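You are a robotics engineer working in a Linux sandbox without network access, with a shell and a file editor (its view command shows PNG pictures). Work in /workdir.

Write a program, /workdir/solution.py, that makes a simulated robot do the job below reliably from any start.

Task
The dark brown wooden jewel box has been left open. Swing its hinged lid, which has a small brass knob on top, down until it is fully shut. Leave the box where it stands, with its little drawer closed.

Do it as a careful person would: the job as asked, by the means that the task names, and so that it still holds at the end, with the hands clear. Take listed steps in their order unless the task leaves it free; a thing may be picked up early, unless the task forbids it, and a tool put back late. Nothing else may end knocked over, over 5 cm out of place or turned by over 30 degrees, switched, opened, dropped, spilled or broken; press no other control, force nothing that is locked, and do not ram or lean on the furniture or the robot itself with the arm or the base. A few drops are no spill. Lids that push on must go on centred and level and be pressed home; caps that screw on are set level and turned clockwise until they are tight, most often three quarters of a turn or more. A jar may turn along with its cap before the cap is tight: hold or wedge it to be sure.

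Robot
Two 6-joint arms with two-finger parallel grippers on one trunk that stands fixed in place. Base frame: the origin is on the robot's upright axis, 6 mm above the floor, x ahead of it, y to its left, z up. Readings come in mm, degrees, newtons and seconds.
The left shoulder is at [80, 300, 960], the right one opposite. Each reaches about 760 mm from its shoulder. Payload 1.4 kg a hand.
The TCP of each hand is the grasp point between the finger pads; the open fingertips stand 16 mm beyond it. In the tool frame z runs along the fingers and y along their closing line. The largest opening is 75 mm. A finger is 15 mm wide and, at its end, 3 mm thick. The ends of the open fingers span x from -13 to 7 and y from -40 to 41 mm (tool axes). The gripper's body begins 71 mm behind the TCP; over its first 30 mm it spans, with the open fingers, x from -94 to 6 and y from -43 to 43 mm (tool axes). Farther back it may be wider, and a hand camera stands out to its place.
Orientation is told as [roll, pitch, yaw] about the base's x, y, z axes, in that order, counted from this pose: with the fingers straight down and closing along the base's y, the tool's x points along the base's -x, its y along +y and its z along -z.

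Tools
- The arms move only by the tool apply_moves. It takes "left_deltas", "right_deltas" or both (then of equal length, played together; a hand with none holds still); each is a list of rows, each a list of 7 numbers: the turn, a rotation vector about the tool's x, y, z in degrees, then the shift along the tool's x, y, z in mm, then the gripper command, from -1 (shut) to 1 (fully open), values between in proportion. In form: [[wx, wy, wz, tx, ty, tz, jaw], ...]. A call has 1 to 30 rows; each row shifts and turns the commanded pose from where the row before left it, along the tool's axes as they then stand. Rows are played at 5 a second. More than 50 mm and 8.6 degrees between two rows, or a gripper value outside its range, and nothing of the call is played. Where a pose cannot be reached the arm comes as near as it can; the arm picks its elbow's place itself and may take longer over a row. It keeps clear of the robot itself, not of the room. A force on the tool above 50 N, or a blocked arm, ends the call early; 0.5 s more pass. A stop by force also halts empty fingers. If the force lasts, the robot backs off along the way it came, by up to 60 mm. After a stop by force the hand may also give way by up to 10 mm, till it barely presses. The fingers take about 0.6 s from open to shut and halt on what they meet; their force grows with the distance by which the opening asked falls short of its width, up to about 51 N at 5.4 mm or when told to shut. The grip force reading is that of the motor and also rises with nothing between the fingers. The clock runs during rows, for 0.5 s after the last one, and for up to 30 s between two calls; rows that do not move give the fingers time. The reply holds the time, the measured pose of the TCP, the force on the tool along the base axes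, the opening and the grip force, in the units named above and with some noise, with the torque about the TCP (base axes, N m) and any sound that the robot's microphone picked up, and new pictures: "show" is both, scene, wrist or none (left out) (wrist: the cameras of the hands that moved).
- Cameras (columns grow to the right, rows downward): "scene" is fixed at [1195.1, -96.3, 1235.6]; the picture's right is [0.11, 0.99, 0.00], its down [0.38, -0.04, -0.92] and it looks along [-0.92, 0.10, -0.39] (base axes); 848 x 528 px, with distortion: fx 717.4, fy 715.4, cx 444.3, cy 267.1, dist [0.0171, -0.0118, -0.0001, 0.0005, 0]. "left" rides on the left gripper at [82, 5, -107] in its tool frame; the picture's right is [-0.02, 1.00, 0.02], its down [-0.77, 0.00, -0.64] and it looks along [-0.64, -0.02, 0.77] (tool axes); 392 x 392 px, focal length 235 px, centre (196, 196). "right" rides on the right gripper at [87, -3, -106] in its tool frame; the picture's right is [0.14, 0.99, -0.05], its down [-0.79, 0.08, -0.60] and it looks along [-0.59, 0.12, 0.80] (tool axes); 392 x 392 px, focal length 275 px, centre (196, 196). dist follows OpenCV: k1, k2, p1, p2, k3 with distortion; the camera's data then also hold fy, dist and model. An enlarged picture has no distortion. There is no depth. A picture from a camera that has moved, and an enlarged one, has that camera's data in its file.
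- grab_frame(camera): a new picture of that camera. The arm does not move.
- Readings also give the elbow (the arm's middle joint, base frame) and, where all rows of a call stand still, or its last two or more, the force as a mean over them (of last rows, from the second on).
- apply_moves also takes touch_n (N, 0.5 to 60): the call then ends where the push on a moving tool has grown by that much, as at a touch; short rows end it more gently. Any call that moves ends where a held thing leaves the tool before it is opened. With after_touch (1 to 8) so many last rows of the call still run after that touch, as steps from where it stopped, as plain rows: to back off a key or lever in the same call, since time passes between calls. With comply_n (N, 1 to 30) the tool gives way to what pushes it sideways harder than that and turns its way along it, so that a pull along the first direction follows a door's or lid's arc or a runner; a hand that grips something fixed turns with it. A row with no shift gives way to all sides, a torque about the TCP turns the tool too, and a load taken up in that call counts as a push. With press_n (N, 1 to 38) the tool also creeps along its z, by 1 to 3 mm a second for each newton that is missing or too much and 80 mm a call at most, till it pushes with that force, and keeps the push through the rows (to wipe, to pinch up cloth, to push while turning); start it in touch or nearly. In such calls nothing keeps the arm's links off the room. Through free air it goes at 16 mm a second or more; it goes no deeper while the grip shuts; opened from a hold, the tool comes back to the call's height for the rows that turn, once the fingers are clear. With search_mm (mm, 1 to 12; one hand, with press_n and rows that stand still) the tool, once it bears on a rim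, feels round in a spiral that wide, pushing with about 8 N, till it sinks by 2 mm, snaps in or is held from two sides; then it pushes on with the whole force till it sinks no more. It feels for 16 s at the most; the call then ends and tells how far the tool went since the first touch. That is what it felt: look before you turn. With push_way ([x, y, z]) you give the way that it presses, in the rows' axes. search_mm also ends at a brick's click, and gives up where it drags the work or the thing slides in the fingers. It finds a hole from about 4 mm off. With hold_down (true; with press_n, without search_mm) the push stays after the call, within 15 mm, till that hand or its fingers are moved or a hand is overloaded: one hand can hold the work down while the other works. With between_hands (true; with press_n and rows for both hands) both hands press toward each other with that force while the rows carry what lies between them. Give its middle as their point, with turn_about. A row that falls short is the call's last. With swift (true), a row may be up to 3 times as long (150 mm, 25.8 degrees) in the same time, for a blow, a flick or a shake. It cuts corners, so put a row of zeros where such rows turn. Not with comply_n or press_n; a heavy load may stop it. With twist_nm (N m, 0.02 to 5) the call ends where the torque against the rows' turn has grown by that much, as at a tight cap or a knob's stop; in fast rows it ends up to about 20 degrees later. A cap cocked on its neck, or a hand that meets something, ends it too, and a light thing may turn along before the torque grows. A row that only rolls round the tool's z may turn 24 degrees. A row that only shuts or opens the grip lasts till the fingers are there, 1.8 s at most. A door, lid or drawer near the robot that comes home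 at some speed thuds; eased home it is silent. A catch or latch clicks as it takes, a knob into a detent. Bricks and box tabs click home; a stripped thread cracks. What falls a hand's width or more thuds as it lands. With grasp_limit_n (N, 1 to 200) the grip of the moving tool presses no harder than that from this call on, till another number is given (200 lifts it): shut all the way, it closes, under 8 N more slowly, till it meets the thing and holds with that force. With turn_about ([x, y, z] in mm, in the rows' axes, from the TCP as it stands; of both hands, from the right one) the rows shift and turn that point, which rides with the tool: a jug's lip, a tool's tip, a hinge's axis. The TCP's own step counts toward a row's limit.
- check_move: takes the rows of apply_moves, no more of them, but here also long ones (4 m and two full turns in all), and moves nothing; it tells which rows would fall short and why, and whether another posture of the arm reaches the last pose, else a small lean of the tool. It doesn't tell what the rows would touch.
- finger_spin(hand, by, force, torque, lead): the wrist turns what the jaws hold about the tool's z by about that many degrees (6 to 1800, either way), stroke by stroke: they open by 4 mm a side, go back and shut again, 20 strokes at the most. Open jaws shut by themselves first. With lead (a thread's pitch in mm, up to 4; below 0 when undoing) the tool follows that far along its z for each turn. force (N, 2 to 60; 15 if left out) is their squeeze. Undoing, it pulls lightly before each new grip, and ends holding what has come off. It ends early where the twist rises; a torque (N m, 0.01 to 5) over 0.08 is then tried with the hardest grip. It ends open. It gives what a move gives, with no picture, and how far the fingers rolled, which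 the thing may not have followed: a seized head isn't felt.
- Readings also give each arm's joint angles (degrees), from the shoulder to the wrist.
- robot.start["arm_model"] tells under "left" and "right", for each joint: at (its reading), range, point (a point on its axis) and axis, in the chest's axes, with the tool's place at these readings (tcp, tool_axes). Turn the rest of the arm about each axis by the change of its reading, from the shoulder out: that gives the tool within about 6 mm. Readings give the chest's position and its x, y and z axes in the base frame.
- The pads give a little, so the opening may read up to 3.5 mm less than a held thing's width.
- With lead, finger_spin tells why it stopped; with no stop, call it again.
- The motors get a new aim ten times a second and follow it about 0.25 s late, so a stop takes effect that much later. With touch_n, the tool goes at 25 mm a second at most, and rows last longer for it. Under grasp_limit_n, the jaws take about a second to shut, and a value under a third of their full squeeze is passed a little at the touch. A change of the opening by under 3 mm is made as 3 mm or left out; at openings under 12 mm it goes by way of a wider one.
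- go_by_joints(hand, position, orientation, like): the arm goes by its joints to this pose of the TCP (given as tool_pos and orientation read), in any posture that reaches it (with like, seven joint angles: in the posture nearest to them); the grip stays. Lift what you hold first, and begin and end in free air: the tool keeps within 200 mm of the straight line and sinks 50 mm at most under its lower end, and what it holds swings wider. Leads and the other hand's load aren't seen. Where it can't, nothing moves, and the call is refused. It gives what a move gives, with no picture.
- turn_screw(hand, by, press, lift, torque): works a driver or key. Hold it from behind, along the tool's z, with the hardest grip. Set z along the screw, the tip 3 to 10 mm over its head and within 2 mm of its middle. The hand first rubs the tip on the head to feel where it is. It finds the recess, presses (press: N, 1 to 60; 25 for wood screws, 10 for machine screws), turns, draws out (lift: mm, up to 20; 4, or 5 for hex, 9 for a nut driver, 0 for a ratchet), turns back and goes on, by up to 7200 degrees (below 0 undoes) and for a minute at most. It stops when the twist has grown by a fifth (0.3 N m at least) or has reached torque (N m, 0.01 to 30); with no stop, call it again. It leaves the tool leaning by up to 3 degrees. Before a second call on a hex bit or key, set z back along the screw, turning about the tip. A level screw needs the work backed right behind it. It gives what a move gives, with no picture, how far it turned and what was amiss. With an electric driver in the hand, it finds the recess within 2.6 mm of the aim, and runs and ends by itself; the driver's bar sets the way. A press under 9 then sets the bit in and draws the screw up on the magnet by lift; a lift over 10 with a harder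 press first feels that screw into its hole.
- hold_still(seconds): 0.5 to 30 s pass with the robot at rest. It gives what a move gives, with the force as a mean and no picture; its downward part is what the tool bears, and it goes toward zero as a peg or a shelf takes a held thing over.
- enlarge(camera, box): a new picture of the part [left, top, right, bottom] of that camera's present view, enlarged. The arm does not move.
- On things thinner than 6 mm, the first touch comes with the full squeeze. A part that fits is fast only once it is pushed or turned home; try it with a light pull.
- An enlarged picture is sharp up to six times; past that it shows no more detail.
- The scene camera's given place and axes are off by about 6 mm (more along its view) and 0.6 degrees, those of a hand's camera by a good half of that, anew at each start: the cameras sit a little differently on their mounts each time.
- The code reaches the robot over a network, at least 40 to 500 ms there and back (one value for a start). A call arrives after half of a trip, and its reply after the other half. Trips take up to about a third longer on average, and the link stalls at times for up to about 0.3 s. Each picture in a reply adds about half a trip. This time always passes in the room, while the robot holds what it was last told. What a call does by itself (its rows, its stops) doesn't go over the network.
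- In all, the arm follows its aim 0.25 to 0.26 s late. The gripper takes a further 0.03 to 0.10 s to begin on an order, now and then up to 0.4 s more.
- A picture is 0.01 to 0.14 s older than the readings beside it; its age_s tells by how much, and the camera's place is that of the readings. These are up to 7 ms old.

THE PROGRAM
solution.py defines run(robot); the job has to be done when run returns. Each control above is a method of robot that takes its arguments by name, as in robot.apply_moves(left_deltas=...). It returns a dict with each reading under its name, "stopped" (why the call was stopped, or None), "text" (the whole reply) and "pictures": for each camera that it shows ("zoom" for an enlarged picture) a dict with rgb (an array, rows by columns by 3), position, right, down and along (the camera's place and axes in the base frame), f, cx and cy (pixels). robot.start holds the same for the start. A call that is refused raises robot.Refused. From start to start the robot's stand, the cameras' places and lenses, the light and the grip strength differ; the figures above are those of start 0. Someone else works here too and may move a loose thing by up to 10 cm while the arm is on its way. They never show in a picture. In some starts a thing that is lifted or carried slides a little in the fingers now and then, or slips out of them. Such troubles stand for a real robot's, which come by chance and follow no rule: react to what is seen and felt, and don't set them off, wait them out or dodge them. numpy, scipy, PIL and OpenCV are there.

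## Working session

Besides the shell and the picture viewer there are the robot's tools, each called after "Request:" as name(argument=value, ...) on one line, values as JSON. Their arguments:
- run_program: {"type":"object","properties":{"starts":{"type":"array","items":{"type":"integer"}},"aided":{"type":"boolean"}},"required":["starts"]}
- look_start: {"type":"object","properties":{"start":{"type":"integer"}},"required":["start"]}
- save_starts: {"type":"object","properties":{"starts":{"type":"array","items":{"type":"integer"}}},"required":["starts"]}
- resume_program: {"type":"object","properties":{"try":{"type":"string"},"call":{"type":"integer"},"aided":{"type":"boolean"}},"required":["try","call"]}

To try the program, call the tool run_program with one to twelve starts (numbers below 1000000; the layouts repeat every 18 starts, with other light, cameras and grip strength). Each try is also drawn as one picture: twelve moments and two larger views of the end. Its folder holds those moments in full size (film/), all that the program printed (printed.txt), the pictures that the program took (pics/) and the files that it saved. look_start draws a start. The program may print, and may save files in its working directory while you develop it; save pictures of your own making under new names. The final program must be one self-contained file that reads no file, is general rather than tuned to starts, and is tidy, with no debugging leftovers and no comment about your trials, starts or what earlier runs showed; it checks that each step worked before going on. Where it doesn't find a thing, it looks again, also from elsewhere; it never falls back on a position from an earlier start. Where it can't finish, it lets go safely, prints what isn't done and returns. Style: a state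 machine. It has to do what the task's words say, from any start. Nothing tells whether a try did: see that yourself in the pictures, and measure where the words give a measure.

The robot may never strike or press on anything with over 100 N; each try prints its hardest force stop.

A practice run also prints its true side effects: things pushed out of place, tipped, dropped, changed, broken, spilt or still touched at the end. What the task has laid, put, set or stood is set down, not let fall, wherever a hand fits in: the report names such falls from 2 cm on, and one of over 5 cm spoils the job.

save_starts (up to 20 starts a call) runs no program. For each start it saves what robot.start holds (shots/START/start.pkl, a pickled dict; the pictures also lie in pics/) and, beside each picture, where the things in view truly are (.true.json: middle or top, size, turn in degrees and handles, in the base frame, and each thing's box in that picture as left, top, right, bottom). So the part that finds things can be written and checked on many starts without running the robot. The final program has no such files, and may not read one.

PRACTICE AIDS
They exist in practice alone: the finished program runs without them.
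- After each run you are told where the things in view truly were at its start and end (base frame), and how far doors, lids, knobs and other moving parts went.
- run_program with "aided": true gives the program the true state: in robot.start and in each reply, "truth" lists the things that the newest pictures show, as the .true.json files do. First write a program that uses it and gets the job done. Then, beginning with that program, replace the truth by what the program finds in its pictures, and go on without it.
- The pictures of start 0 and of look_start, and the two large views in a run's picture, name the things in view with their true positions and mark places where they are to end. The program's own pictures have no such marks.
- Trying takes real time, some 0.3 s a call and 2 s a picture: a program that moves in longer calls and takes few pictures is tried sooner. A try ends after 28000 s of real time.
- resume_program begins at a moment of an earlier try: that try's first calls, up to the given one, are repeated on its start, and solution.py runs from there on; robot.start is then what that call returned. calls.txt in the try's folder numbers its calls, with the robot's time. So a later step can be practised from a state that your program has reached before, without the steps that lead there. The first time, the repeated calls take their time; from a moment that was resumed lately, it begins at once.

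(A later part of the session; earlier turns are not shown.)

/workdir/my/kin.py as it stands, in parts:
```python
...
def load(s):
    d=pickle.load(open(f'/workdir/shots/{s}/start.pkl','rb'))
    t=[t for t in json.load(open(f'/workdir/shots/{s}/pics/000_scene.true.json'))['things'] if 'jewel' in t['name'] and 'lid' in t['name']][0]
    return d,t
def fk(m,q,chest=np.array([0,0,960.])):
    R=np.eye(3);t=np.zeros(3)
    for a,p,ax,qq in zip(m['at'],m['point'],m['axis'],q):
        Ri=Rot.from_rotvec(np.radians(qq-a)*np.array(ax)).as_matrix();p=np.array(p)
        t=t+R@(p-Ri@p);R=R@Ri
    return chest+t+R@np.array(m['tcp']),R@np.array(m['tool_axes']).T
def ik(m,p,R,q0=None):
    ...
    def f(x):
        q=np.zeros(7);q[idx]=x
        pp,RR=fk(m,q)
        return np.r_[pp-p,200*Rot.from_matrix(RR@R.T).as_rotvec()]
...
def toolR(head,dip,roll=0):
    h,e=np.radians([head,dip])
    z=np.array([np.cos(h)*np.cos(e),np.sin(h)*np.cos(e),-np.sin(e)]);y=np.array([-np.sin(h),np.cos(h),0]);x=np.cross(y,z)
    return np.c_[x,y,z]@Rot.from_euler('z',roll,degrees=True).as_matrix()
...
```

Request:
run_program(starts=[0], aided=true)

```text
start 0: the program ran to its end; ended at 32 s after 21 calls; force stops 0; side effects: none; picture: runs/005_start0/film.png
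truly, at the start (base frame, mm): lid of the jewel box middle [679.0, 62.0, 886.0], turned to 80.0 degrees (shut 0.0, open 100.0); large pearl bead middle [418.0, 388.0, 754.0], turned 69.0 degrees; large pearl bead middle [401.0, 399.0, 754.0], turned 32.0 degrees; large pearl bead middle [413.0, 399.0, 754.0], turned 143.0 degrees; pearl dish middle [413.0, 404.0, 757.0], turned -42.0 degrees; large pearl bead middle [396.0, 409.0, 754.0], turned 69.0 degrees; large pearl bead middle [407.0, 409.0, 754.0], turned -69.0 degrees; large pearl bead middle [419.0, 409.0, 754.0], turned -106.0 degrees; large pearl bead middle [431.0, 407.0, 754.0], turned -143.0 degrees; large pearl bead middle [402.0, 419.0, 754.0], turned -5.0 degrees; large pearl bead middle [413.0, 419.0, 754.0], turned 32.0 degrees; large pearl bead middle [426.0, 418.0, 754.0], turned -5.0 degrees; large pearl bead middle [408.0, 429.0, 754.0], turned 106.0 degrees; large pearl bead middle [420.0, 429.0, 754.0], turned 180.0 degrees; tare key of the scale middle [334.0, 498.0, 763.0], slid to -0.0 (shut 0.0, open 2.0); faceted bead middle [627.0, 314.0, 750.0], turned -2.0 degrees
truly, at the end (base frame, mm): lid of the jewel box middle [718.0, 28.0, 836.0], turned to -0.0 degrees (shut 0.0, open 100.0); jewel box middle [718.0, 28.0, 787.0], turned 49.0 degrees; beading line middle [676.0, 252.0, 747.0]; drawer of the jewel box middle [730.0, 17.0, 763.0], slid to 0.0 (shut 0.0, open 70.0); small crystal bead middle [690.0, 256.0, 747.0], turned 89.0 degrees; small crystal bead middle [694.0, 256.0, 747.0], turned 158.0 degrees; pearl bead middle [700.0, 257.0, 748.0], turned 96.0 degrees; crystal bead middle [689.0, 269.0, 748.0], turned -156.0 degrees; faceted bead middle [627.0, 314.0, 750.0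], turned -2.0 degrees; pearl bead middle [688.0, 280.0, 750.0], turned -34.0 degrees; crystal bead middle [708.0, 259.0, 748.0], turned 122.0 degrees; speckled bead middle [683.0, 288.0, 751.0], turned -125.0 degrees; speckled bead middle [695.0, 286.0, 751.0], turned -94.0 degrees; pearl bead middle [718.0, 261.0, 748.0], turned 118.0 degrees; small crystal bead middle [651.0, 318.0, 748.0], turned -1.0 degrees; small crystal bead middle [676.0, 302.0, 748.0], turned -35.0 degrees
truly, parts that move: lid of the jewel box turns from 0 (shut) to 100 (open) degrees: 80 at the start, -0 to 80 on the way, -0 at the end; tare key of the scale slides from 0 (shut) to 2 (open) mm: -0 at the start, -0 to -0 on the way, -0 at the end; drawer of the jewel box slides from 0 (shut) to 70 (open) mm: 0 at the start, 0 to 0 on the way, 0 at the end

right_grasp_force: 0.1
right_joint angles: [0.4, 26.8, 0.0, 93.3, 59.6, 90.3, -0.3]
right_elbow: [199.1, -299.2, 1195.9]
left joints allow a turn about the tool's z of: [120.0, -120.0]
chest position: [0.0, -0.0, 959.9]
chest axes: [[1.0, 0.0, 0.0], [0.0, 1.0, 0.0], [0.0, 0.0, 1.0]]
pre 10.1 cmd [612.8  61.4 918.4] err [-1.5  1.1  5.2] [-0.4 -0.6  0.2] F [-3.5, 2.5, -0.1] None lid (80.0, [676.0, 65.0, 830.0]) [23.4, 35.5, 0.0, 94.7, -16.0, 90.1, 0.2]
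th80 12.5 cmd [634.3  42.7 913.4] err [-0.1  2.3  4.8] [-0.3 -0.7  0.2] F [-5.4, 3.1, 0.3] None lid (80.0, [676.0, 65.0, 830.0]) [24.0, 41.7, 0.0, 85.5, -12.9, 90.1, 0.0]
th70 14.2 cmd [644.3  34.  912.7] err [0.3 2.  5.5] [-0.3 -0.7  0.2] F [-7.5, 3.8, 0.6] None lid (75.3, [676.0, 65.0, 830.0]) [24.3, 44.5, 0.0, 80.5, -10.8, 89.9, 0.0]
th60 15.9 cmd [654.2  25.4 909.7] err [-0.7  0.9  5.6] [-0.3 -0.7  0.1] F [-10.3, 5.4, -0.5] None lid (66.7, [676.0, 65.0, 830.0]) [24.8, 47.5, 0.0, 75.8, -9.1, 90.1, 0.0]
th50 17.5 cmd [663.4  17.4 904.5] err [-0.   2.2  6.9] [-0.3 -0.5  0. ] F [-3.5, 2.7, -0.5] None lid (-0.0, [676.0, 65.0, 830.0]) [24.9, 50.7, 0.0, 70.6, -6.9, 89.8, 0.0]
th40 19.2 cmd [671.9  10.  897.2] err [-1.   1.3  6.1] [-0.2 -0.5  0. ] F [-5.8, 2.2, 1.3] None lid (-0.0, [676.0, 65.0, 830.0]) [25.3, 54.0, 0.0, 66.4, -5.9, 90.0, 0.0]
th30 20.9 cmd [679.2   3.6 888.1] err [-0.6  1.1  6.6] [-0.3 -0.7  0.2] F [-7.0, 3.9, 0.9] None lid (-0.0, [676.0, 65.0, 830.0]) [25.5, 57.3, 0.0, 62.5, -5.5, 90.1, 0.0]
th20 22.6 cmd [685.3  -1.7 877.4] err [-1.   1.7  5. ] [-0.3 -0.4 -0. ] F [-7.8, 4.0, -0.7] None lid (-0.0, [676.0, 65.0, 830.0]) [25.6, 60.3, 0.0, 59.2, -5.1, 89.8, 0.0]
th10 24.2 cmd [689.9  -5.7 865.5] err [-0.6  2.8  6.3] [-0.3 -0.4  0.1] F [-9.7, 5.5, 1.4] None lid (-0.0, [676.0, 65.0, 830.0]) [25.7, 63.0, 0.0, 56.5, -5.0, 89.9, 0.0]
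th0 25.9 cmd [692.8  -8.2 852.8] err [-0.7  1.9  3.6] [-0.   0.   0.1] F [-8.5, 4.2, 1.5] None lid (-0.0, [676.0, 65.0, 830.0]) [25.8, 65.8, 0.0, 54.2, -5.1, 89.9, 0.0]
th-10 27.5 cmd [694.1  -9.3 839.5] err [ 1.5  0.3 13.4] [-0.6 -1.2  0. ] F [-6.4, 3.5, 1.7] None lid (-0.0, [676.0, 65.0, 830.0]) [25.9, 67.0, 0.0, 53.7, -7.0, 89.9, 0.0]
off 28.8 cmd [666.    1.4 889.5] err [ 0.9  0.3 -8.9] [ 0.1  0.2 -0.1] F [8.2, -3.6, -1.4] None lid (-0.0, [676.0, 65.0, 830.0]) [26.2, 56.3, 0.0, 66.9, -8.1, 90.1, 0.0]
look2 31.0 cmd [535.9 118.5 940. ] err [ 2.7 -4.7 -4.8] [ 0.1 -0.2 -0.3] F [7.6, -3.7, 0.8] None lid (-0.0, [676.0, 65.0, 830.0]) [21.4, 24.6, 0.0, 93.9, 16.3, 90.3, 0.1]
```

```bash
cd /workdir; ls -R runs/005_start0 | head -100; grep -v "^right_\|^left_\|^chest" runs/005_start0/printed.txt | head -30; python3 -c "
import pickle
L=pickle.load(open('runs/005_start0/log.pkl','rb'))
for t,r in L:
    print(t,[k for k in r if not k.startswith(('left_','right_','chest'))])
    if t=='th50': print(r['text'])
print([x for x in L[-2][1]['truth'] if 'jewel' in x['name']])
"
```

```text
runs/005_start0:
calls.txt
film
film.png
log.pkl
pics
printed.txt
solution.py

runs/005_start0/film:
00_0s.png
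01_7s.png
02_8s.png
03_13s.png
04_14s.png
05_18s.png
06_19s.png
07_23s.png
08_24s.png
09_28s.png
10_29s.png
11_32s.png

runs/005_start0/pics:
000_left.json
000_left.png
000_right.json
000_right.png
000_scene.json
000_scene.png
001_zoom.json
001_zoom.png
003_left.json
003_left.png
003_scene.json
003_scene.png
006_left.json
006_left.png
006_scene.json
006_scene.png
007_left.json
007_left.png
007_scene.json
007_scene.png
008_left.json
008_left.png
008_scene.json
008_scene.png
009_left.json
009_left.png
009_scene.json
009_scene.png
010_left.json
010_left.png
010_scene.json
010_scene.png
011_left.json
011_left.png
011_scene.json
011_scene.png
012_left.json
012_left.png
012_scene.json
012_scene.png
013_left.json
013_left.png
013_scene.json
013_scene.png
014_left.json
014_left.png
014_scene.json
014_scene.png
015_left.json
015_left.png
015_scene.json
015_scene.png
016_left.json
016_left.png
016_scene.json
016_scene.png
017_left.json
017_left.png
017_scene.json
017_scene.png
018_left.json
018_left.png
018_scene.json
018_scene.png
019_left.json
019_left.png
019_scene.json
019_scene.png
020_left.json
020_left.png
020_scene.json
020_scene.png
021_zoom.json
021_zoom.png
{'name': 'lid of the jewel box', 'centre': [679.0, 62.0, 886.0], 'handles': [[672.0, 69.0, 927.0]], 'moves': 'turns', 'axis': [-0.66, -0.75, 0.0], 'pivot': [676.0, 65.0, 830.0], 'now': 80.0, 'shut_open': [0.0, 100.0]}
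{'position': array([1195.1,  -96.3, 1235.6]), 'right': array([0.1079, 0.9942, 0.    ]), 'down': array([ 0.3831, -0.0416, -0.9228]), 'along': array([-0.9174,  0.0995, -0.3854]), 'f': 1693.4, 'cx': 189.3, 'cy': -89.7, 'age_s': 0.084, 'rgb': (527, 848, 3)}
2.36 times; it has an f, cx and cy of its own
up 1.5 cmd [396.3 299.1 965.8] err [-1.1  0.3 -4.4] [ 0.   0.8 -0. ] F [2.9, -1.1, -0.4] None lid (80.0, [676.0, 65.0, 830.0]) [0.4, 24.8, 0.0, 78.6, 77.5, 90.5, -0.2]
look1 3.6 cmd [489.1 136.3 980. ] err [-4.2  2.9  1.8] [-0.2  0.2  0.4] F [-7.5, 3.7, -3.1] None lid (80.0, [676.0, 65.0, 830.0]) [20.6, 27.6, 0.0, 70.7, 56.9, 89.8, 0.2]
still 4.6 cmd [489.1 136.3 980. ] err [-4.2  2.8  1.9] [-0.2  0.2  0.3] F [-5.0, 1.9, -3.0] None lid (80.0, [676.0, 65.0, 830.0]) [20.6, 27.5, 0.0, 70.7, 56.9, 89.7, 0.2]
still 5.5 cmd [489.1 136.3 980. ] err [-4.2  2.8  1.9] [-0.2  0.2  0.3] F [-5.0, 3.0, -2.1] None lid (80.0, [676.0, 65.0, 830.0]) [20.6, 27.5, 0.0, 70.7, 56.9, 89.7, 0.2]
look2 6.8 cmd [535.9 118.5 940. ] err [ 0.   1.1 -3.3] [0.2 0.8 0.1] F [1.9, -0.5, 0.4] None lid (80.0, [676.0, 65.0, 830.0]) [20.7, 24.2, 0.0, 93.6, 18.0, 89.9, 0.1]
look3 8.2 cmd [582.6 100.6 910. ] err [-0.5 -0.5  6.7] [-0.4 -0.4  0.1] F [-3.1, 2.6, 2.4] None lid (80.0, [676.0, 65.0, 830.0]) [20.9, 28.5, 0.0, 107.8, -21.9, 90.0, 0.2]
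t: 8.2
left joints allow a turn about the tool's z of: [120.0, -120.0]
pre 10.1 cmd [612.8  61.4 918.4] err [-1.5  1.1  5.2] [-0.4 -0.6  0.2] F [-3.5, 2.5, -0.1] None lid (80.0, [676.0, 65.0, 830.0]) [23.4, 35.5, 0.0, 94.7, -16.0, 90.1, 0.2]
th80 12.5 cmd [634.3  42.7 913.4] err [-0.1  2.3  4.8] [-0.3 -0.7  0.2] F [-5.4, 3.1, 0.3] None lid (80.0, [676.0, 65.0, 830.0]) [24.0, 41.7, 0.0, 85.5, -12.9, 90.1, 0.0]
th70 14.2 cmd [644.3  34.  912.7] err [0.3 2.  5.5] [-0.3 -0.7  0.2] F [-7.5, 3.8, 0.6] None lid (75.3, [676.0, 65.0, 830.0]) [24.3, 44.5, 0.0, 80.5, -10.8, 89.9, 0.0]
th60 15.9 cmd [654.2  25.4 909.7] err [-0.7  0.9  5.6] [-0.3 -0.7  0.1] F [-10.3, 5.4, -0.5] None lid (66.7, [676.0, 65.0, 830.0]) [24.8, 47.5, 0.0, 75.8, -9.1, 90.1, 0.0]
th50 17.5 cmd [663.4  17.4 904.5] err [-0.   2.2  6.9] [-0.3 -0.5  0. ] F [-3.5, 2.7, -0.5] None lid (-0.0, [676.0, 65.0, 830.0]) [24.9, 50.7, 0.0, 70.6, -6.9, 89.8, 0.0]
th40 19.2 cmd [671.9  10.  897.2] err [-1.   1.3  6.1] [-0.2 -0.5  0. ] F [-5.8, 2.2, 1.3] None lid (-0.0, [676.0, 65.0, 830.0]) [25.3, 54.0, 0.0, 66.4, -5.9, 90.0, 0.0]
th30 20.9 cmd [679.2   3.6 888.1] err [-0.6  1.1  6.6] [-0.3 -0.7  0.2] F [-7.0, 3.9, 0.9] None lid (-0.0, [676.0, 65.0, 830.0]) [25.5, 57.3, 0.0, 62.5, -5.5, 90.1, 0.0]
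th20 22.6 cmd [685.3  -1.7 877.4] err [-1.   1.7  5. ] [-0.3 -0.4 -0. ] F [-7.8, 4.0, -0.7] None lid (-0.0, [676.0, 65.0, 830.0]) [25.6, 60.3, 0.0, 59.2, -5.1, 89.8, 0.0]
th10 24.2 cmd [689.9  -5.7 865.5] err [-0.6  2.8  6.3] [-0.3 -0.4  0.1] F [-9.7, 5.5, 1.4] None lid (-0.0, [676.0, 65.0, 830.0]) [25.7, 63.0, 0.0, 56.5, -5.0, 89.9, 0.0]
th0 25.9 cmd [692.8  -8.2 852.8] err [-0.7  1.9  3.6] [-0.   0.   0.1] F [-8.5, 4.2, 1.5] None lid (-0.0, [676.0, 65.0, 830.0]) [25.8, 65.8, 0.0, 54.2, -5.1, 89.9, 0.0]
th-10 27.5 cmd [694.1  -9.3 839.5] err [ 1.5  0.3 13.4] [-0.6 -1.2  0. ] F [-6.4, 3.5, 1.7] None lid (-0.0, [676.0, 65.0, 830.0]) [25.9, 67.0, 0.0, 53.7, -7.0, 89.9, 0.0]
off 28.8 cmd [666.    1.4 889.5] err [ 0.9  0.3 -8.9] [ 0.1  0.2 -0.1] F [8.2, -3.6, -1.4] None lid (-0.0, [676.0, 65.0, 830.0]) [26.2, 56.3, 0.0, 66.9, -8.1, 90.1, 0.0]
look2 31.0 cmd [535.9 118.5 940. ] err [ 2.7 -4.7 -4.8] [ 0.1 -0.2 -0.3] F [7.6, -3.7, 0.8] None lid (-0.0, [676.0, 65.0, 830.0]) [21.4, 24.6, 0.0, 93.9, 16.3, 90.3, 0.1]
zoom ['stopped', 'text', '2.36 times; it has an f, cx and cy of its own', 'truth', 'pictures']
up ['stopped', 'text', 't', "left joints allow a turn about the tool's z of", 'truth', 'pictures']
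look1 ['stopped', 'text', 't', "left joints allow a turn about the tool's z of", 'truth', 'pictures']
still ['stopped', 'text', 't', "left joints allow a turn about the tool's z of", 'truth', 'pictures']
still ['stopped', 'text', 't', "left joints allow a turn about the tool's z of", 'truth', 'pictures']
look2 ['stopped', 'text', 't', "left joints allow a turn about the tool's z of", 'truth', 'pictures']
look3 ['stopped', 'text', 't', "left joints allow a turn about the tool's z of", 'truth', 'pictures']
pre ['stopped', 'text', 't', "left joints allow a turn about the tool's z of", 'truth', 'pictures']
th80 ['stopped', 'text', 't', "left joints allow a turn about the tool's z of", 'truth', 'pictures']
th70 ['stopped', 'text', 't', "left joints allow a turn about the tool's z of", 'truth', 'pictures']
th60 ['stopped', 'text', 't', "left joints allow a turn about the tool's z of", 'truth', 'pictures']
th50 ['stopped', 'text', 't', "left joints allow a turn about the tool's z of", 'heard', 'truth', 'pictures']
t: 17.5
left_tool_pos: [663.4, 19.6, 911.4]
left_orientation: [-0.2, -65.6, -24.9]
left_contact_force: [-3.5, 2.7, -0.5]
left_wrist_torque: [0.01, -0.08, -0.04]
left_opening: 0.0
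left_grasp_force: 39.0
left_joint angles: [24.9, 50.7, 0.0, 70.6, -6.9, 89.8, 0.0]
left_elbow: [264.0, 205.8, 1126.9]
right_tool_pos: [398.1, -298.8, 884.5]
right_orientation: [-0.4, -0.3, 0.7]
right_contact_force: [-0.1, 0.6, -0.4]
right_wrist_torque: [-0.02, 0.0, 0.01]
right_opening: 74.9
right_grasp_force: 0.2
right_joint angles: [0.4, 26.8, 0.0, 93.3, 59.6, 90.3, -0.3]
right_elbow: [199.1, -299.2, 1195.9]
left joints allow a turn about the tool's z of: [120.0, -120.0]
chest position: [0.0, -0.0, 959.9]
chest axes: [[1.0, 0.0, 0.0], [0.0, 1.0, 0.0], [0.0, 0.0, 1.0]]
heard: thud
th40 ['stopped', 'text', 't', "left joints allow a turn about the tool's z of", 'truth', 'pictures']
th30 ['stopped', 'text', 't', "left joints allow a turn about the tool's z of", 'truth', 'pictures']
th20 ['stopped', 'text', 't', "left joints allow a turn about the tool's z of", 'truth', 'pictures']
th10 ['stopped', 'text', 't', "left joints allow a turn about the tool's z of", 'truth', 'pictures']
th0 ['stopped', 'text', 't', "left joints allow a turn about the tool's z of", 'truth', 'pictures']
th-10 ['stopped', 'text', 't', "left joints allow a turn about the tool's z of", 'truth', 'pictures']
off ['stopped', 'text', 't', "left joints allow a turn about the tool's z of", 'truth', 'pictures']
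look2 ['stopped', 'text', 't', "left joints allow a turn about the tool's z of", 'truth', 'pictures']
zoom ['stopped', 'text', '2.36 times; it has an f, cx and cy of its own', 'truth', 'pictures']
[{'name': 'lid of the jewel box', 'centre': [718.0, 28.0, 836.0], 'handles': [[747.0, 2.0, 853.0]], 'moves': 'turns', 'axis': [-0.66, -0.75, 0.0], 'pivot': [676.0, 65.0, 830.0], 'now': -0.0, 'shut_open': [0.0, 100.0]}, {'name': 'jewel box', 'centre': [718.0, 28.0, 787.0], 'size': [160.0, 110.0, 85.0], 'yaw': 49.0, 'tilt': 0, 'foot_top_z': [744.0, 829.0]}, {'name': 'drawer of the jewel box', 'centre': [730.0, 17.0, 763.0], 'handles': [[769.0, -17.0, 770.0]], 'moves': 'slides', 'axis': [0.75, -0.66, 0.0], 'now': 0.0, 'shut_open': [0.0, 70.0]}]
```

View /workdir/runs/005_start0/film.png

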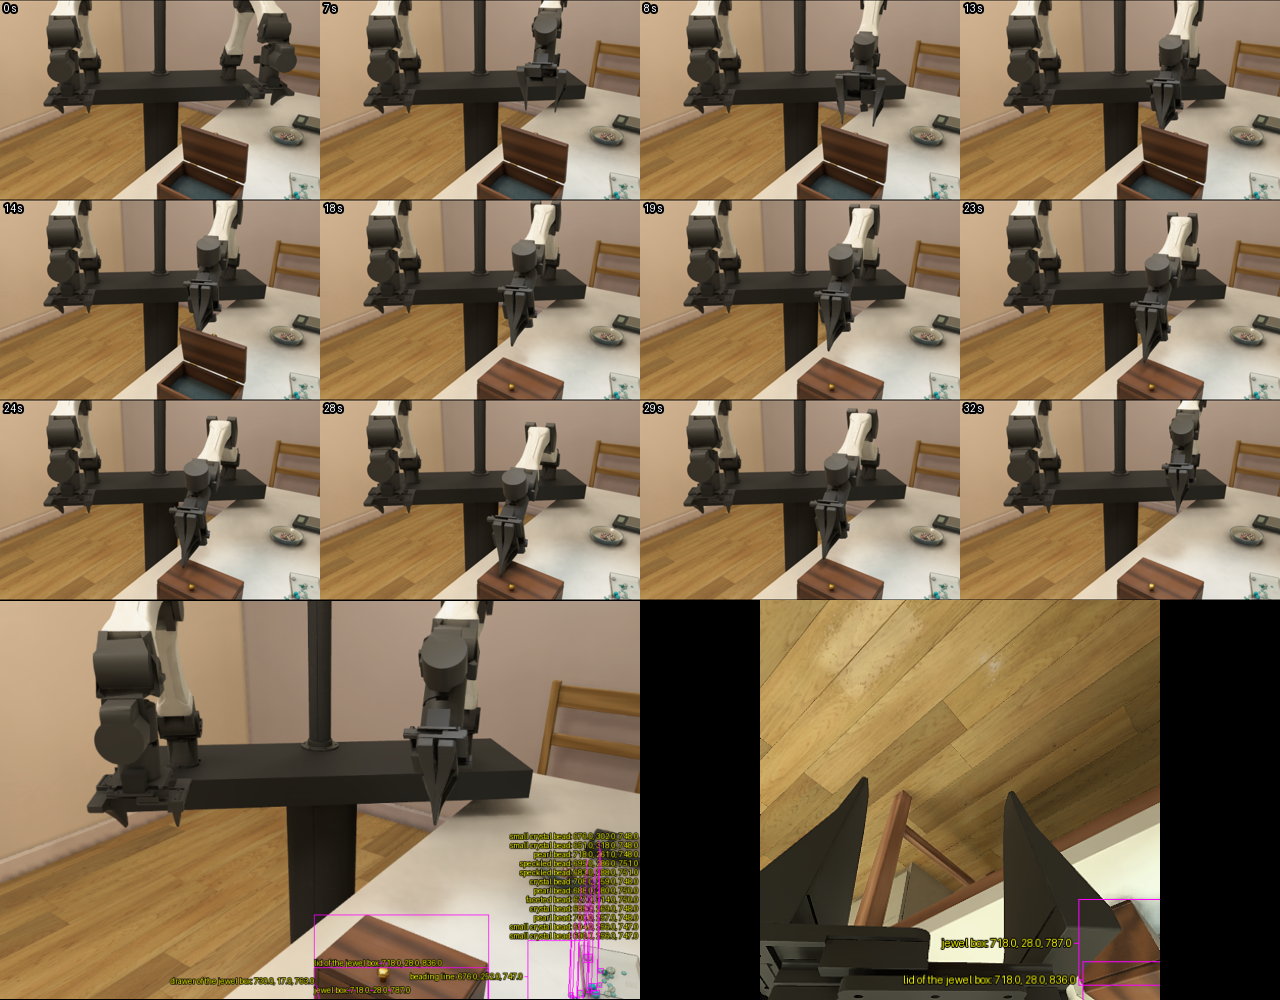

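```bash
cd /workdir; python3 -c "
from PIL import Image
d='runs/005_start0/pics/'
W=Image.new('RGB',(392*4,392*2+490))
for i,n in enumerate(['003','006','007','008','009','011','017','020']):
    W.paste(Image.open(d+n+'_left.png'),((i%4)*392,(i//4)*392))
W.paste(Image.open(d+'001_zoom.png').resize((784,488)),(0,784))
W.paste(Image.open(d+'021_zoom.png').resize((784,488)),(784,784))
W.save('my/v.png')"
cat > my/reach.py <<'EOF'
from kin import *
for s in range(18):
    d,t=load(s)
    P=np.array(t['pivot']);a=np.array(t['axis']);a/=np.linalg.norm(a);f=np.cross([0,0,1],a)
    out=f"{s:2d} yaw {np.degrees(np.arctan2(f[1],f[0])):.0f}"
    for hand,sy in(('left',300),('right',-300)):
        tip=P+f*95+[0,0,23]
        hd=np.degrees(np.arctan2(tip[1]-sy,tip[0]-60))
        out+=f" | {hand} d={np.hypot(np.hypot(tip[1]-sy,tip[0]-60)-20,tip[2]-960):.0f} hd={hd:.0f}"
        for dip in(10,15,20,25,30,40):
            R=toolR(hd,dip);q,e=ik(d['arm_model'][hand],tip-8*R[:,2],R)
            out+=f" {e:2.0f}/{q[3]:.0f}"
    print(out)
EOF
cd my; python3 reach.py
```

```text
 0 yaw -41 | left d=737 hd=-23  0/49  0/42  0/30  6/14 17/14 41/14 | right d=739 hd=24  0/47  0/40  0/27  8/14 19/14 42/14
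 1 yaw -39 | left d=735 hd=-20  0/50  0/43  0/31  6/14 17/14 41/14 | right d=773 hd=26 13/14 20/14 28/14 37/14 48/14 70/14
 2 yaw -39 | left d=719 hd=-22  0/59  0/54  0/46  0/33  6/14 30/14 | right d=742 hd=26  0/43  0/34  2/14 13/14 24/14 47/14
 3 yaw -48 | left d=716 hd=-25  0/61  0/56  0/49  0/37  3/14 28/14 | right d=707 hd=24  0/66  0/62  0/55  0/46  0/30 21/14
 4 yaw -40 | left d=717 hd=-21  0/61  0/57  0/50  0/39  2/14 26/14 | right d=749 hd=27  0/38  0/27  6/14 16/14 27/14 50/14
 5 yaw -41 | left d=760 hd=-25  0/19  7/14 15/14 25/14 35/14 58/14 | right d=742 hd=22  0/44  0/37  0/17 10/14 21/14 44/14
 6 yaw -49 | left d=763 hd=-30  3/14 10/14 18/14 28/14 38/14 60/14 | right d=692 hd=17  0/74  0/70  0/65  0/58  0/48  8/14
 7 yaw -47 | left d=748 hd=-29  0/38  0/26  7/14 17/14 28/14 51/14 | right d=690 hd=19  0/74  0/70  0/64  0/57  0/46 11/14
 8 yaw -38 | left d=655 hd=-20  0/88  0/85  0/81  0/75  0/68  0/47 | right d=716 hd=31  0/61  0/56  0/49  0/38  3/14 27/14
 9 yaw -42 | left d=728 hd=-25  0/54  0/47  0/38  2/14 13/14 37/14 | right d=715 hd=23  0/62  0/57  0/49  0/38  3/14 28/14
10 yaw -49 | left d=750 hd=-30  0/37  0/25  7/14 17/14 27/14 50/14 | right d=687 hd=19  0/76  0/73  0/68  0/61  0/52  4/14
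11 yaw -41 | left d=664 hd=-25  0/85  0/82  0/78  0/72  0/65  0/42 | right d=679 hd=27  0/80  0/76  0/72  0/65  0/57  0/21
12 yaw -40 | left d=736 hd=-24  0/49  0/42  0/30  6/14 17/14 41/14 | right d=734 hd=23  0/50  0/44  0/33  4/14 16/14 39/14
13 yaw -45 | left d=761 hd=-25  1/14  8/14 17/14 27/14 37/14 60/14 | right d=740 hd=21  0/45  0/37  0/17 10/14 21/14 45/14
14 yaw -44 | left d=763 hd=-30  4/14 12/14 20/14 30/14 40/14 63/14 | right d=696 hd=18  0/71  0/67  0/61  0/53  0/41 14/14
15 yaw -39 | left d=700 hd=-23  0/69  0/65  0/59  0/51  0/38 16/14 | right d=721 hd=26  0/58  0/53  0/45  0/31  7/14 31/14
16 yaw -43 | left d=753 hd=-28  0/32  1/14 10/14 20/14 31/14 54/14 | right d=709 hd=20  0/66  0/61  0/55  0/45  0/29 21/14
17 yaw -45 | left d=681 hd=-29  0/78  0/75  0/70  0/64  0/55  2/14 | right d=645 hd=23  0/92  0/89  0/85  0/80  0/74  0/55
```

View /workdir/my/v.png

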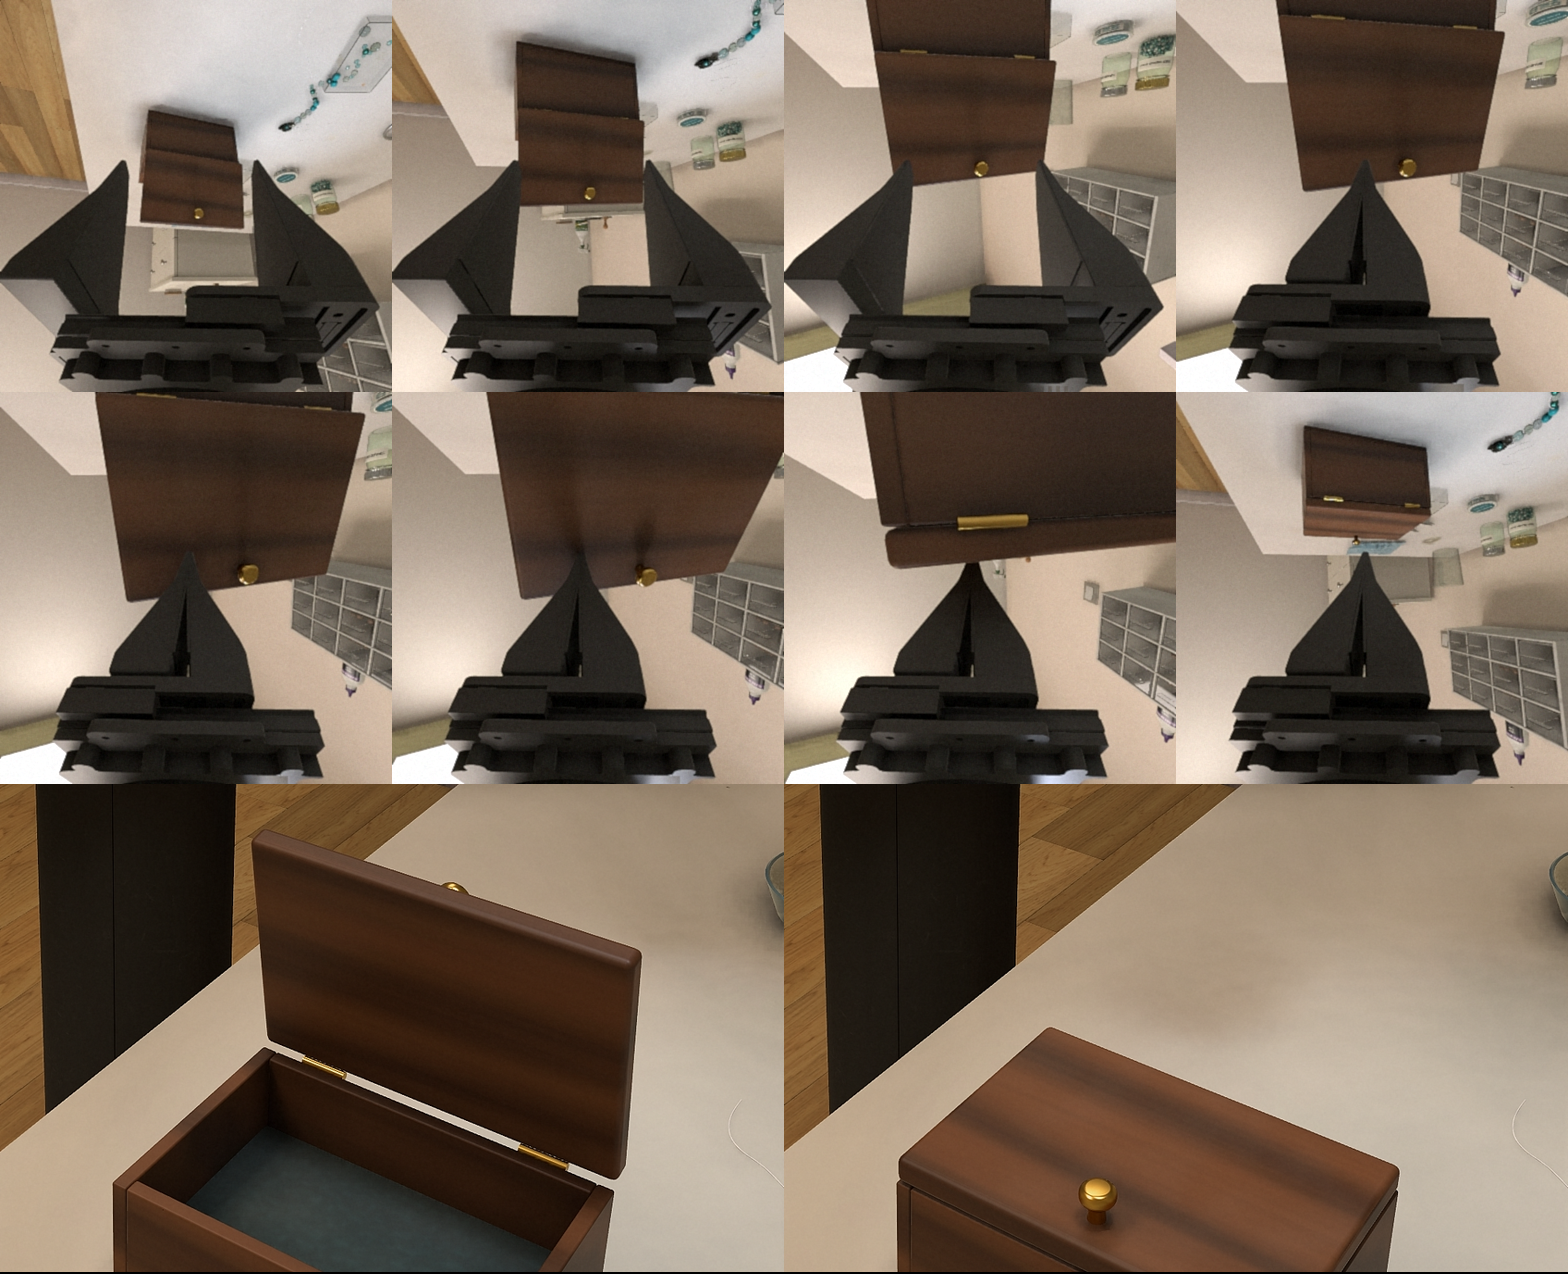

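```bash
cd /workdir/my; cat > lag.py <<'EOF'
from kin import *
import re
d,t=load(0);m=d['arm_model']['left']
L=pickle.load(open('../runs/005_start0/log.pkl','rb'))
L=[x for x in L if x[0]!='zoom']
lines=[l for l in open('../runs/005_start0/printed.txt') if ' cmd ' in l]
for (tag,r),l in zip(L,lines):
    v=[np.array(x.split(),float) for x in re.findall(r'\[([^\],]*)\]',l)[:3]]
    p=np.array(r['left_tool_pos']);R=Rot.from_euler('xyz',r['left_orientation'],degrees=True).as_matrix()@np.diag([-1.,1,-1])
    q=np.array(r['left_joint angles']);pf,Rf=fk(m,q)
    Rc=Rot.from_rotvec(v[2],degrees=True).as_matrix().T@R
    qc,_=ik(m,v[0],Rc,q);qm,_=ik(m,p,R,q)
    print(f'{tag:6s}',(pf-p).round(1),q[[0,1,3,4,5,6]],(qc-qm)[[0,1,3,4,5,6]].round(2))
EOF
python3 lag.py
python3 -c "
from kin import *
import cv2
rows=[]
for s in [0,2,3,5,9,10,11,12,13,15,16,18,21,23,28,29,33,34]:
    d,t=load(s);im=cv2.GaussianBlur(d['pictures']['scene']['rgb'].astype(np.float32),(0,0),1.2)+4
    l=np.log(im);c=l[...,0]-l[...,1]
    o=np.hstack([d['pictures']['scene']['rgb'][250:,330:,::-1],cv2.applyColorMap(np.clip((c+.1)*255,0,255).astype(np.uint8),cv2.COLORMAP_JET)])
    rows.append(cv2.resize(o,None,fx=.62,fy=.62,interpolation=cv2.INTER_AREA))
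cv2.imwrite('v.png',np.vstack([np.hstack(rows[i:i+3]) for i in range(0,18,3)]))
"
```

```text
up     [-0.  -0.1  0.2] [ 0.4 24.8 78.6 77.5 90.5 -0.2] [ 0.05 -0.52 -0.39  0.12  0.01  0.05]
look1  [ 0.1  0.3 -0.5] [20.6 27.6 70.7 56.9 89.8  0.2] [ 0.24  1.11 -1.23 -0.    0.17 -0.26]
still  [-0.1  0.1  0.2] [20.6 27.5 70.7 56.9 89.7  0.2] [ 0.23  1.1  -1.19 -0.03  0.21 -0.17]
still  [-0.1  0.1  0.2] [20.6 27.5 70.7 56.9 89.7  0.2] [ 0.23  1.1  -1.19 -0.03  0.21 -0.17]
look2  [ 0.1  0.2 -0.1] [20.7 24.2 93.6 18.  89.9  0.1] [ 0.15 -0.6   0.56 -0.77  0.11 -0.03]
look3  [0.4 0.2 0.3] [ 20.9  28.5 107.8 -21.9  90.    0.2] [-0.06  0.86 -0.06 -0.29 -0.05 -0.28]
pre    [-0.2 -0.8  0.4] [ 23.4  35.5  94.7 -16.   90.1   0.2] [ 0.02  0.97 -0.94  0.68 -0.11 -0.19]
th80   [-0.4 -0.1 -0.4] [ 24.   41.7  85.5 -12.9  90.1   0. ] [ 0.18  0.8  -0.89  0.85 -0.02  0.  ]
th70   [-0.2 -0.2  0.1] [ 24.3  44.5  80.5 -10.8  89.9   0. ] [ 0.16  0.78 -0.7   0.69 -0.04 -0.  ]
th60   [-0.1 -0.1  0. ] [24.8 47.5 75.8 -9.1 90.1  0. ] [ 0.03  0.91 -0.95  0.8  -0.07 -0.01]
th50   [ 0.  -0.3  0.4] [24.9 50.7 70.6 -6.9 89.8  0. ] [ 0.23  0.97 -0.64  0.25  0.23  0.04]
th40   [ 0.  -0.1 -0.1] [25.3 54.  66.4 -5.9 90.   0. ] [ 0.07  1.06 -1.01  0.48  0.05  0.06]
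th30   [ 0.3  0.5 -0.8] [25.5 57.3 62.5 -5.5 90.1  0. ] [ 0.02  1.12 -1.22  0.86 -0.18 -0.05]
th20   [0.3 0.1 0.6] [25.6 60.3 59.2 -5.1 89.8  0. ] [ 0.13  1.12 -1.4   0.78  0.16 -0.03]
th10   [-0.  -0.2 -0.1] [25.7 63.  56.5 -5.  89.9  0. ] [ 0.22  1.33 -1.54  0.7   0.15 -0.04]
th0    [0.2 0.3 0.1] [25.8 65.8 54.2 -5.1 89.9  0. ] [ 0.12  0.81 -0.77 -0.04  0.02  0.01]
th-10  [ 0.   0.1 -0.2] [25.9 67.  53.7 -7.  89.9  0. ] [ 0.1   1.55 -1.04  0.84  0.09  0.03]
off    [ 0.2 -0.1  0.1] [26.2 56.3 66.9 -8.1 90.1  0. ] [ 0.09 -1.03  0.02  0.79  0.18  0.08]
look2  [-0.3 -0.4  0.1] [21.4 24.6 93.9 16.3 90.3  0.1] [-0.46 -1.07  0.33  0.89 -0.23  0.01]Traceback (most recent call last):
  File "<string>", line 8, in <module>
    o=np.hstack([d['pictures']['scene']['rgb'][250:,330:,::-1],cv2.applyColorMap(np.clip((c+.1)*255,0,255).astype(np.uint8),cv2.COLORMAP_JET)])
    return _nx.concatenate(arrs, 1, dtype=dtype, casting=casting)
           ~~~~~~~~~~~~~~~^^^^^^^^^^^^^^^^^^^^^^^^^^^^^^^^^^^^^^^
ValueError: all the input array dimensions except for the concatenation axis must match exactly, but along dimension 0, the array at index 0 has size 278 and the array at index 1 has size 528
```

View /workdir/my/v.png

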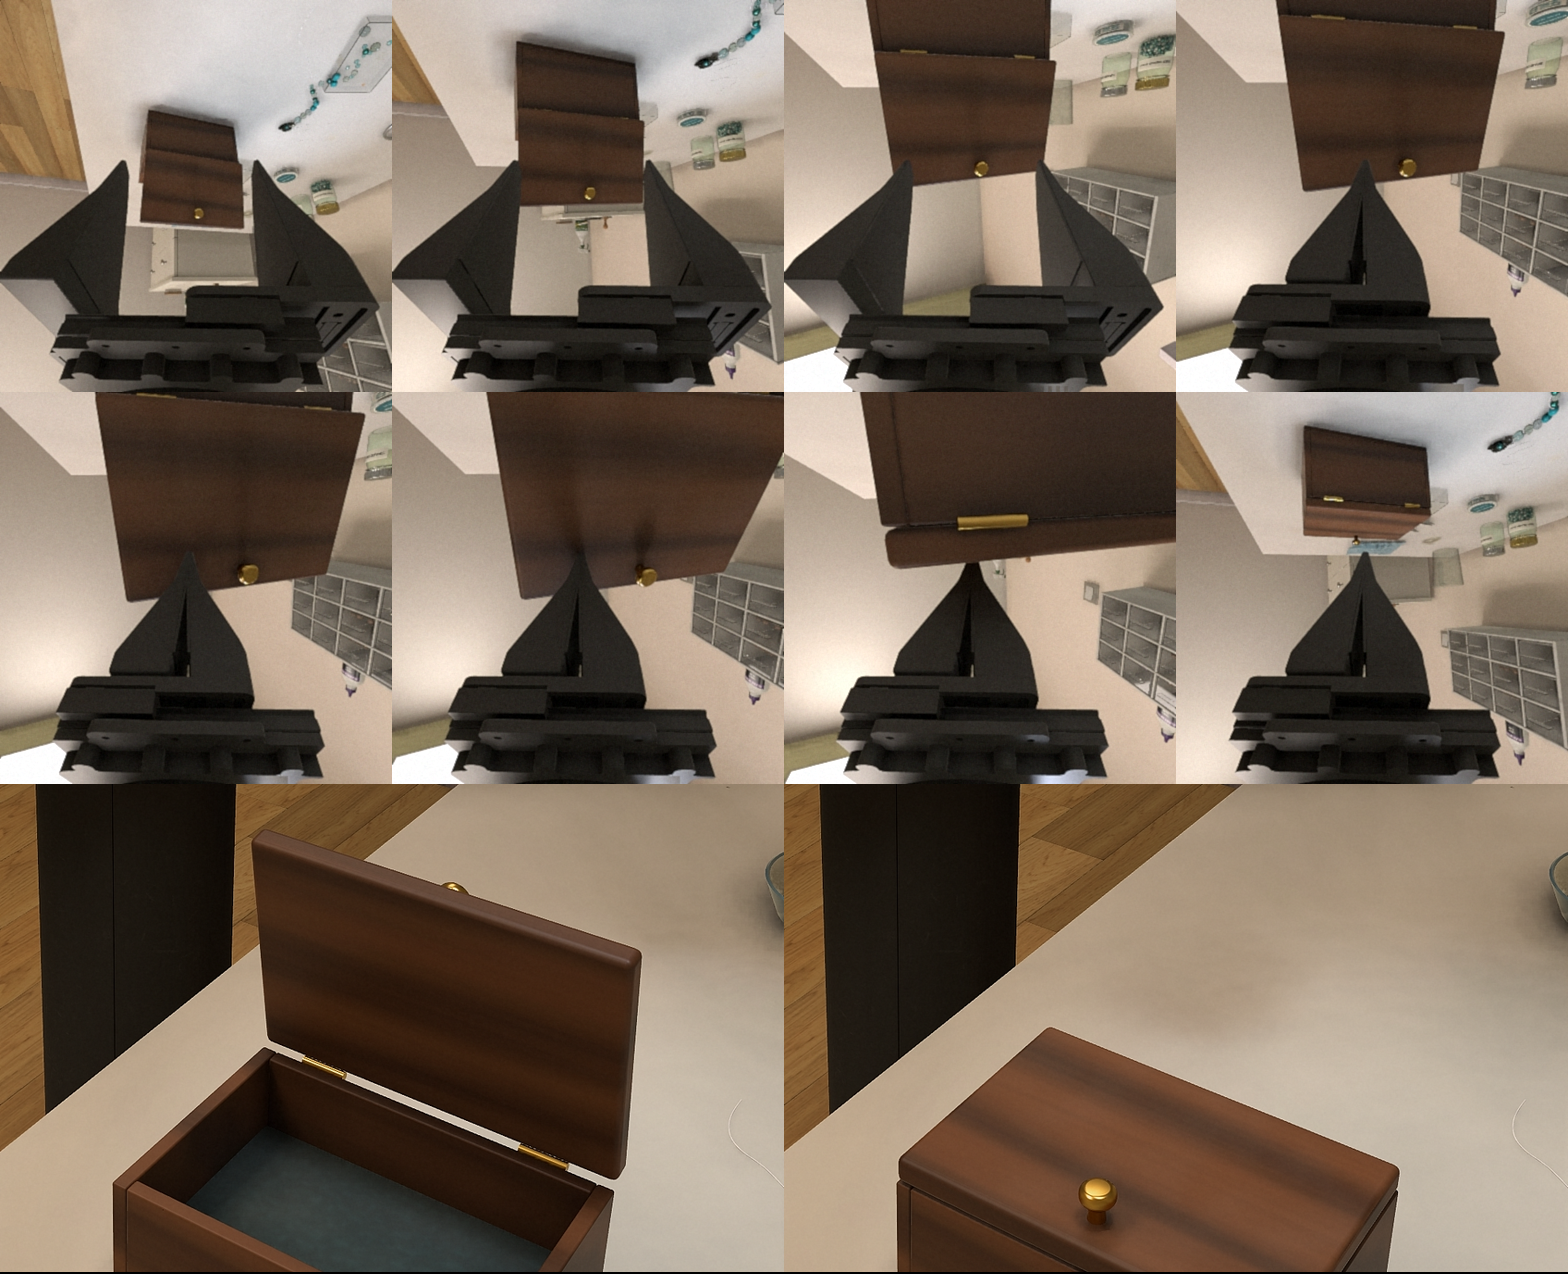

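Request:
save_starts(starts=[36,37,38,39,40,41,42,43,44,45,46,47,48,49,50,51,52,53])

```text
start 36: the simulator could not run this start; take another
shots/37: start.pkl, pics/000_scene.true.json, pics/000_right.true.json, pics/000_left.true.json
shots/38: start.pkl, pics/000_scene.true.json, pics/000_right.true.json, pics/000_left.true.json
shots/39: start.pkl, pics/000_scene.true.json, pics/000_right.true.json, pics/000_left.true.json
shots/40: start.pkl, pics/000_scene.true.json, pics/000_right.true.json, pics/000_left.true.json
shots/41: start.pkl, pics/000_scene.true.json, pics/000_right.true.json, pics/000_left.true.json
shots/42: start.pkl, pics/000_scene.true.json, pics/000_right.true.json, pics/000_left.true.json
shots/43: start.pkl, pics/000_scene.true.json, pics/000_right.true.json, pics/000_left.true.json
shots/44: start.pkl, pics/000_scene.true.json, pics/000_right.true.json, pics/000_left.true.json
shots/45: start.pkl, pics/000_scene.true.json, pics/000_right.true.json, pics/000_left.true.json
shots/46: start.pkl, pics/000_scene.true.json, pics/000_right.true.json, pics/000_left.true.json
shots/47: start.pkl, pics/000_scene.true.json, pics/000_right.true.json, pics/000_left.true.json
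shots/48: start.pkl, pics/000_scene.true.json, pics/000_right.true.json, pics/000_left.true.json
shots/49: start.pkl, pics/000_scene.true.json, pics/000_right.true.json, pics/000_left.true.json
shots/50: start.pkl, pics/000_scene.true.json, pics/000_right.true.json, pics/000_left.true.json
shots/51: start.pkl, pics/000_scene.true.json, pics/000_right.true.json, pics/000_left.true.json
shots/52: start.pkl, pics/000_scene.true.json, pics/000_right.true.json, pics/000_left.true.json
shots/53: start.pkl, pics/000_scene.true.json, pics/000_right.true.json, pics/000_left.true.json
```

Request:
save_starts(starts=[54,55,56,57,58,59,60,61,62,63,64,65,66,67,68,69,70,71])

```text
shots/54: start.pkl, pics/000_scene.true.json, pics/000_right.true.json, pics/000_left.true.json
shots/55: start.pkl, pics/000_scene.true.json, pics/000_right.true.json, pics/000_left.true.json
shots/56: start.pkl, pics/000_scene.true.json, pics/000_right.true.json, pics/000_left.true.json
shots/57: start.pkl, pics/000_scene.true.json, pics/000_right.true.json, pics/000_left.true.json
shots/58: start.pkl, pics/000_scene.true.json, pics/000_right.true.json, pics/000_left.true.json
shots/59: start.pkl, pics/000_scene.true.json, pics/000_right.true.json, pics/000_left.true.json
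shots/60: start.pkl, pics/000_scene.true.json, pics/000_right.true.json, pics/000_left.true.json
shots/61: start.pkl, pics/000_scene.true.json, pics/000_right.true.json, pics/000_left.true.json
shots/62: start.pkl, pics/000_scene.true.json, pics/000_right.true.json, pics/000_left.true.json
shots/63: start.pkl, pics/000_scene.true.json, pics/000_right.true.json, pics/000_left.true.json
shots/64: start.pkl, pics/000_scene.true.json, pics/000_right.true.json, pics/000_left.true.json
shots/65: start.pkl, pics/000_scene.true.json, pics/000_right.true.json, pics/000_left.true.json
shots/66: start.pkl, pics/000_scene.true.json, pics/000_right.true.json, pics/000_left.true.json
shots/67: start.pkl, pics/000_scene.true.json, pics/000_right.true.json, pics/000_left.true.json
shots/68: start.pkl, pics/000_scene.true.json, pics/000_right.true.json, pics/000_left.true.json
shots/69: start.pkl, pics/000_scene.true.json, pics/000_right.true.json, pics/000_left.true.json
shots/70: start.pkl, pics/000_scene.true.json, pics/000_right.true.json, pics/000_left.true.json
shots/71: start.pkl, pics/000_scene.true.json, pics/000_right.true.json, pics/000_left.true.json
```

```bash
cd /workdir/my; python3 -c "
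from kin import *
import cv2
rows=[]
for s in [0,2,3,5,9,10,11,12,13,15,16,18,21,23,28,29,33,34]:
    d,t=load(s);im=cv2.GaussianBlur(d['pictures']['scene']['rgb'].astype(np.float32),(0,0),1.2)+4
    l=np.log(im)[250:,330:];c=l[...,0]-l[...,1]
    o=np.hstack([d['pictures']['scene']['rgb'][250:,330:,::-1],cv2.applyColorMap(np.clip((c+.1)*255,0,255).astype(np.uint8),cv2.COLORMAP_JET)])
    rows.append(cv2.resize(o,None,fx=.62,fy=.62,interpolation=cv2.INTER_AREA))
cv2.imwrite('v1.png',np.vstack([np.hstack(rows[i:i+3]) for i in range(0,18,3)]))
rows=[]
for s in list(range(18,36))+list(range(37,72))+[0]:
    d,t=load(s);im=cv2.resize(d['pictures']['scene']['rgb'][...,::-1],(318,198),interpolation=cv2.INTER_AREA)
    cv2.putText(im,str(s),(3,15),0,.5,(0,255,255));rows.append(im)
cv2.imwrite('v2.png',np.vstack([np.hstack(rows[i:i+6]) for i in range(0,54,6)]))
"
```

```text
(no output)
```

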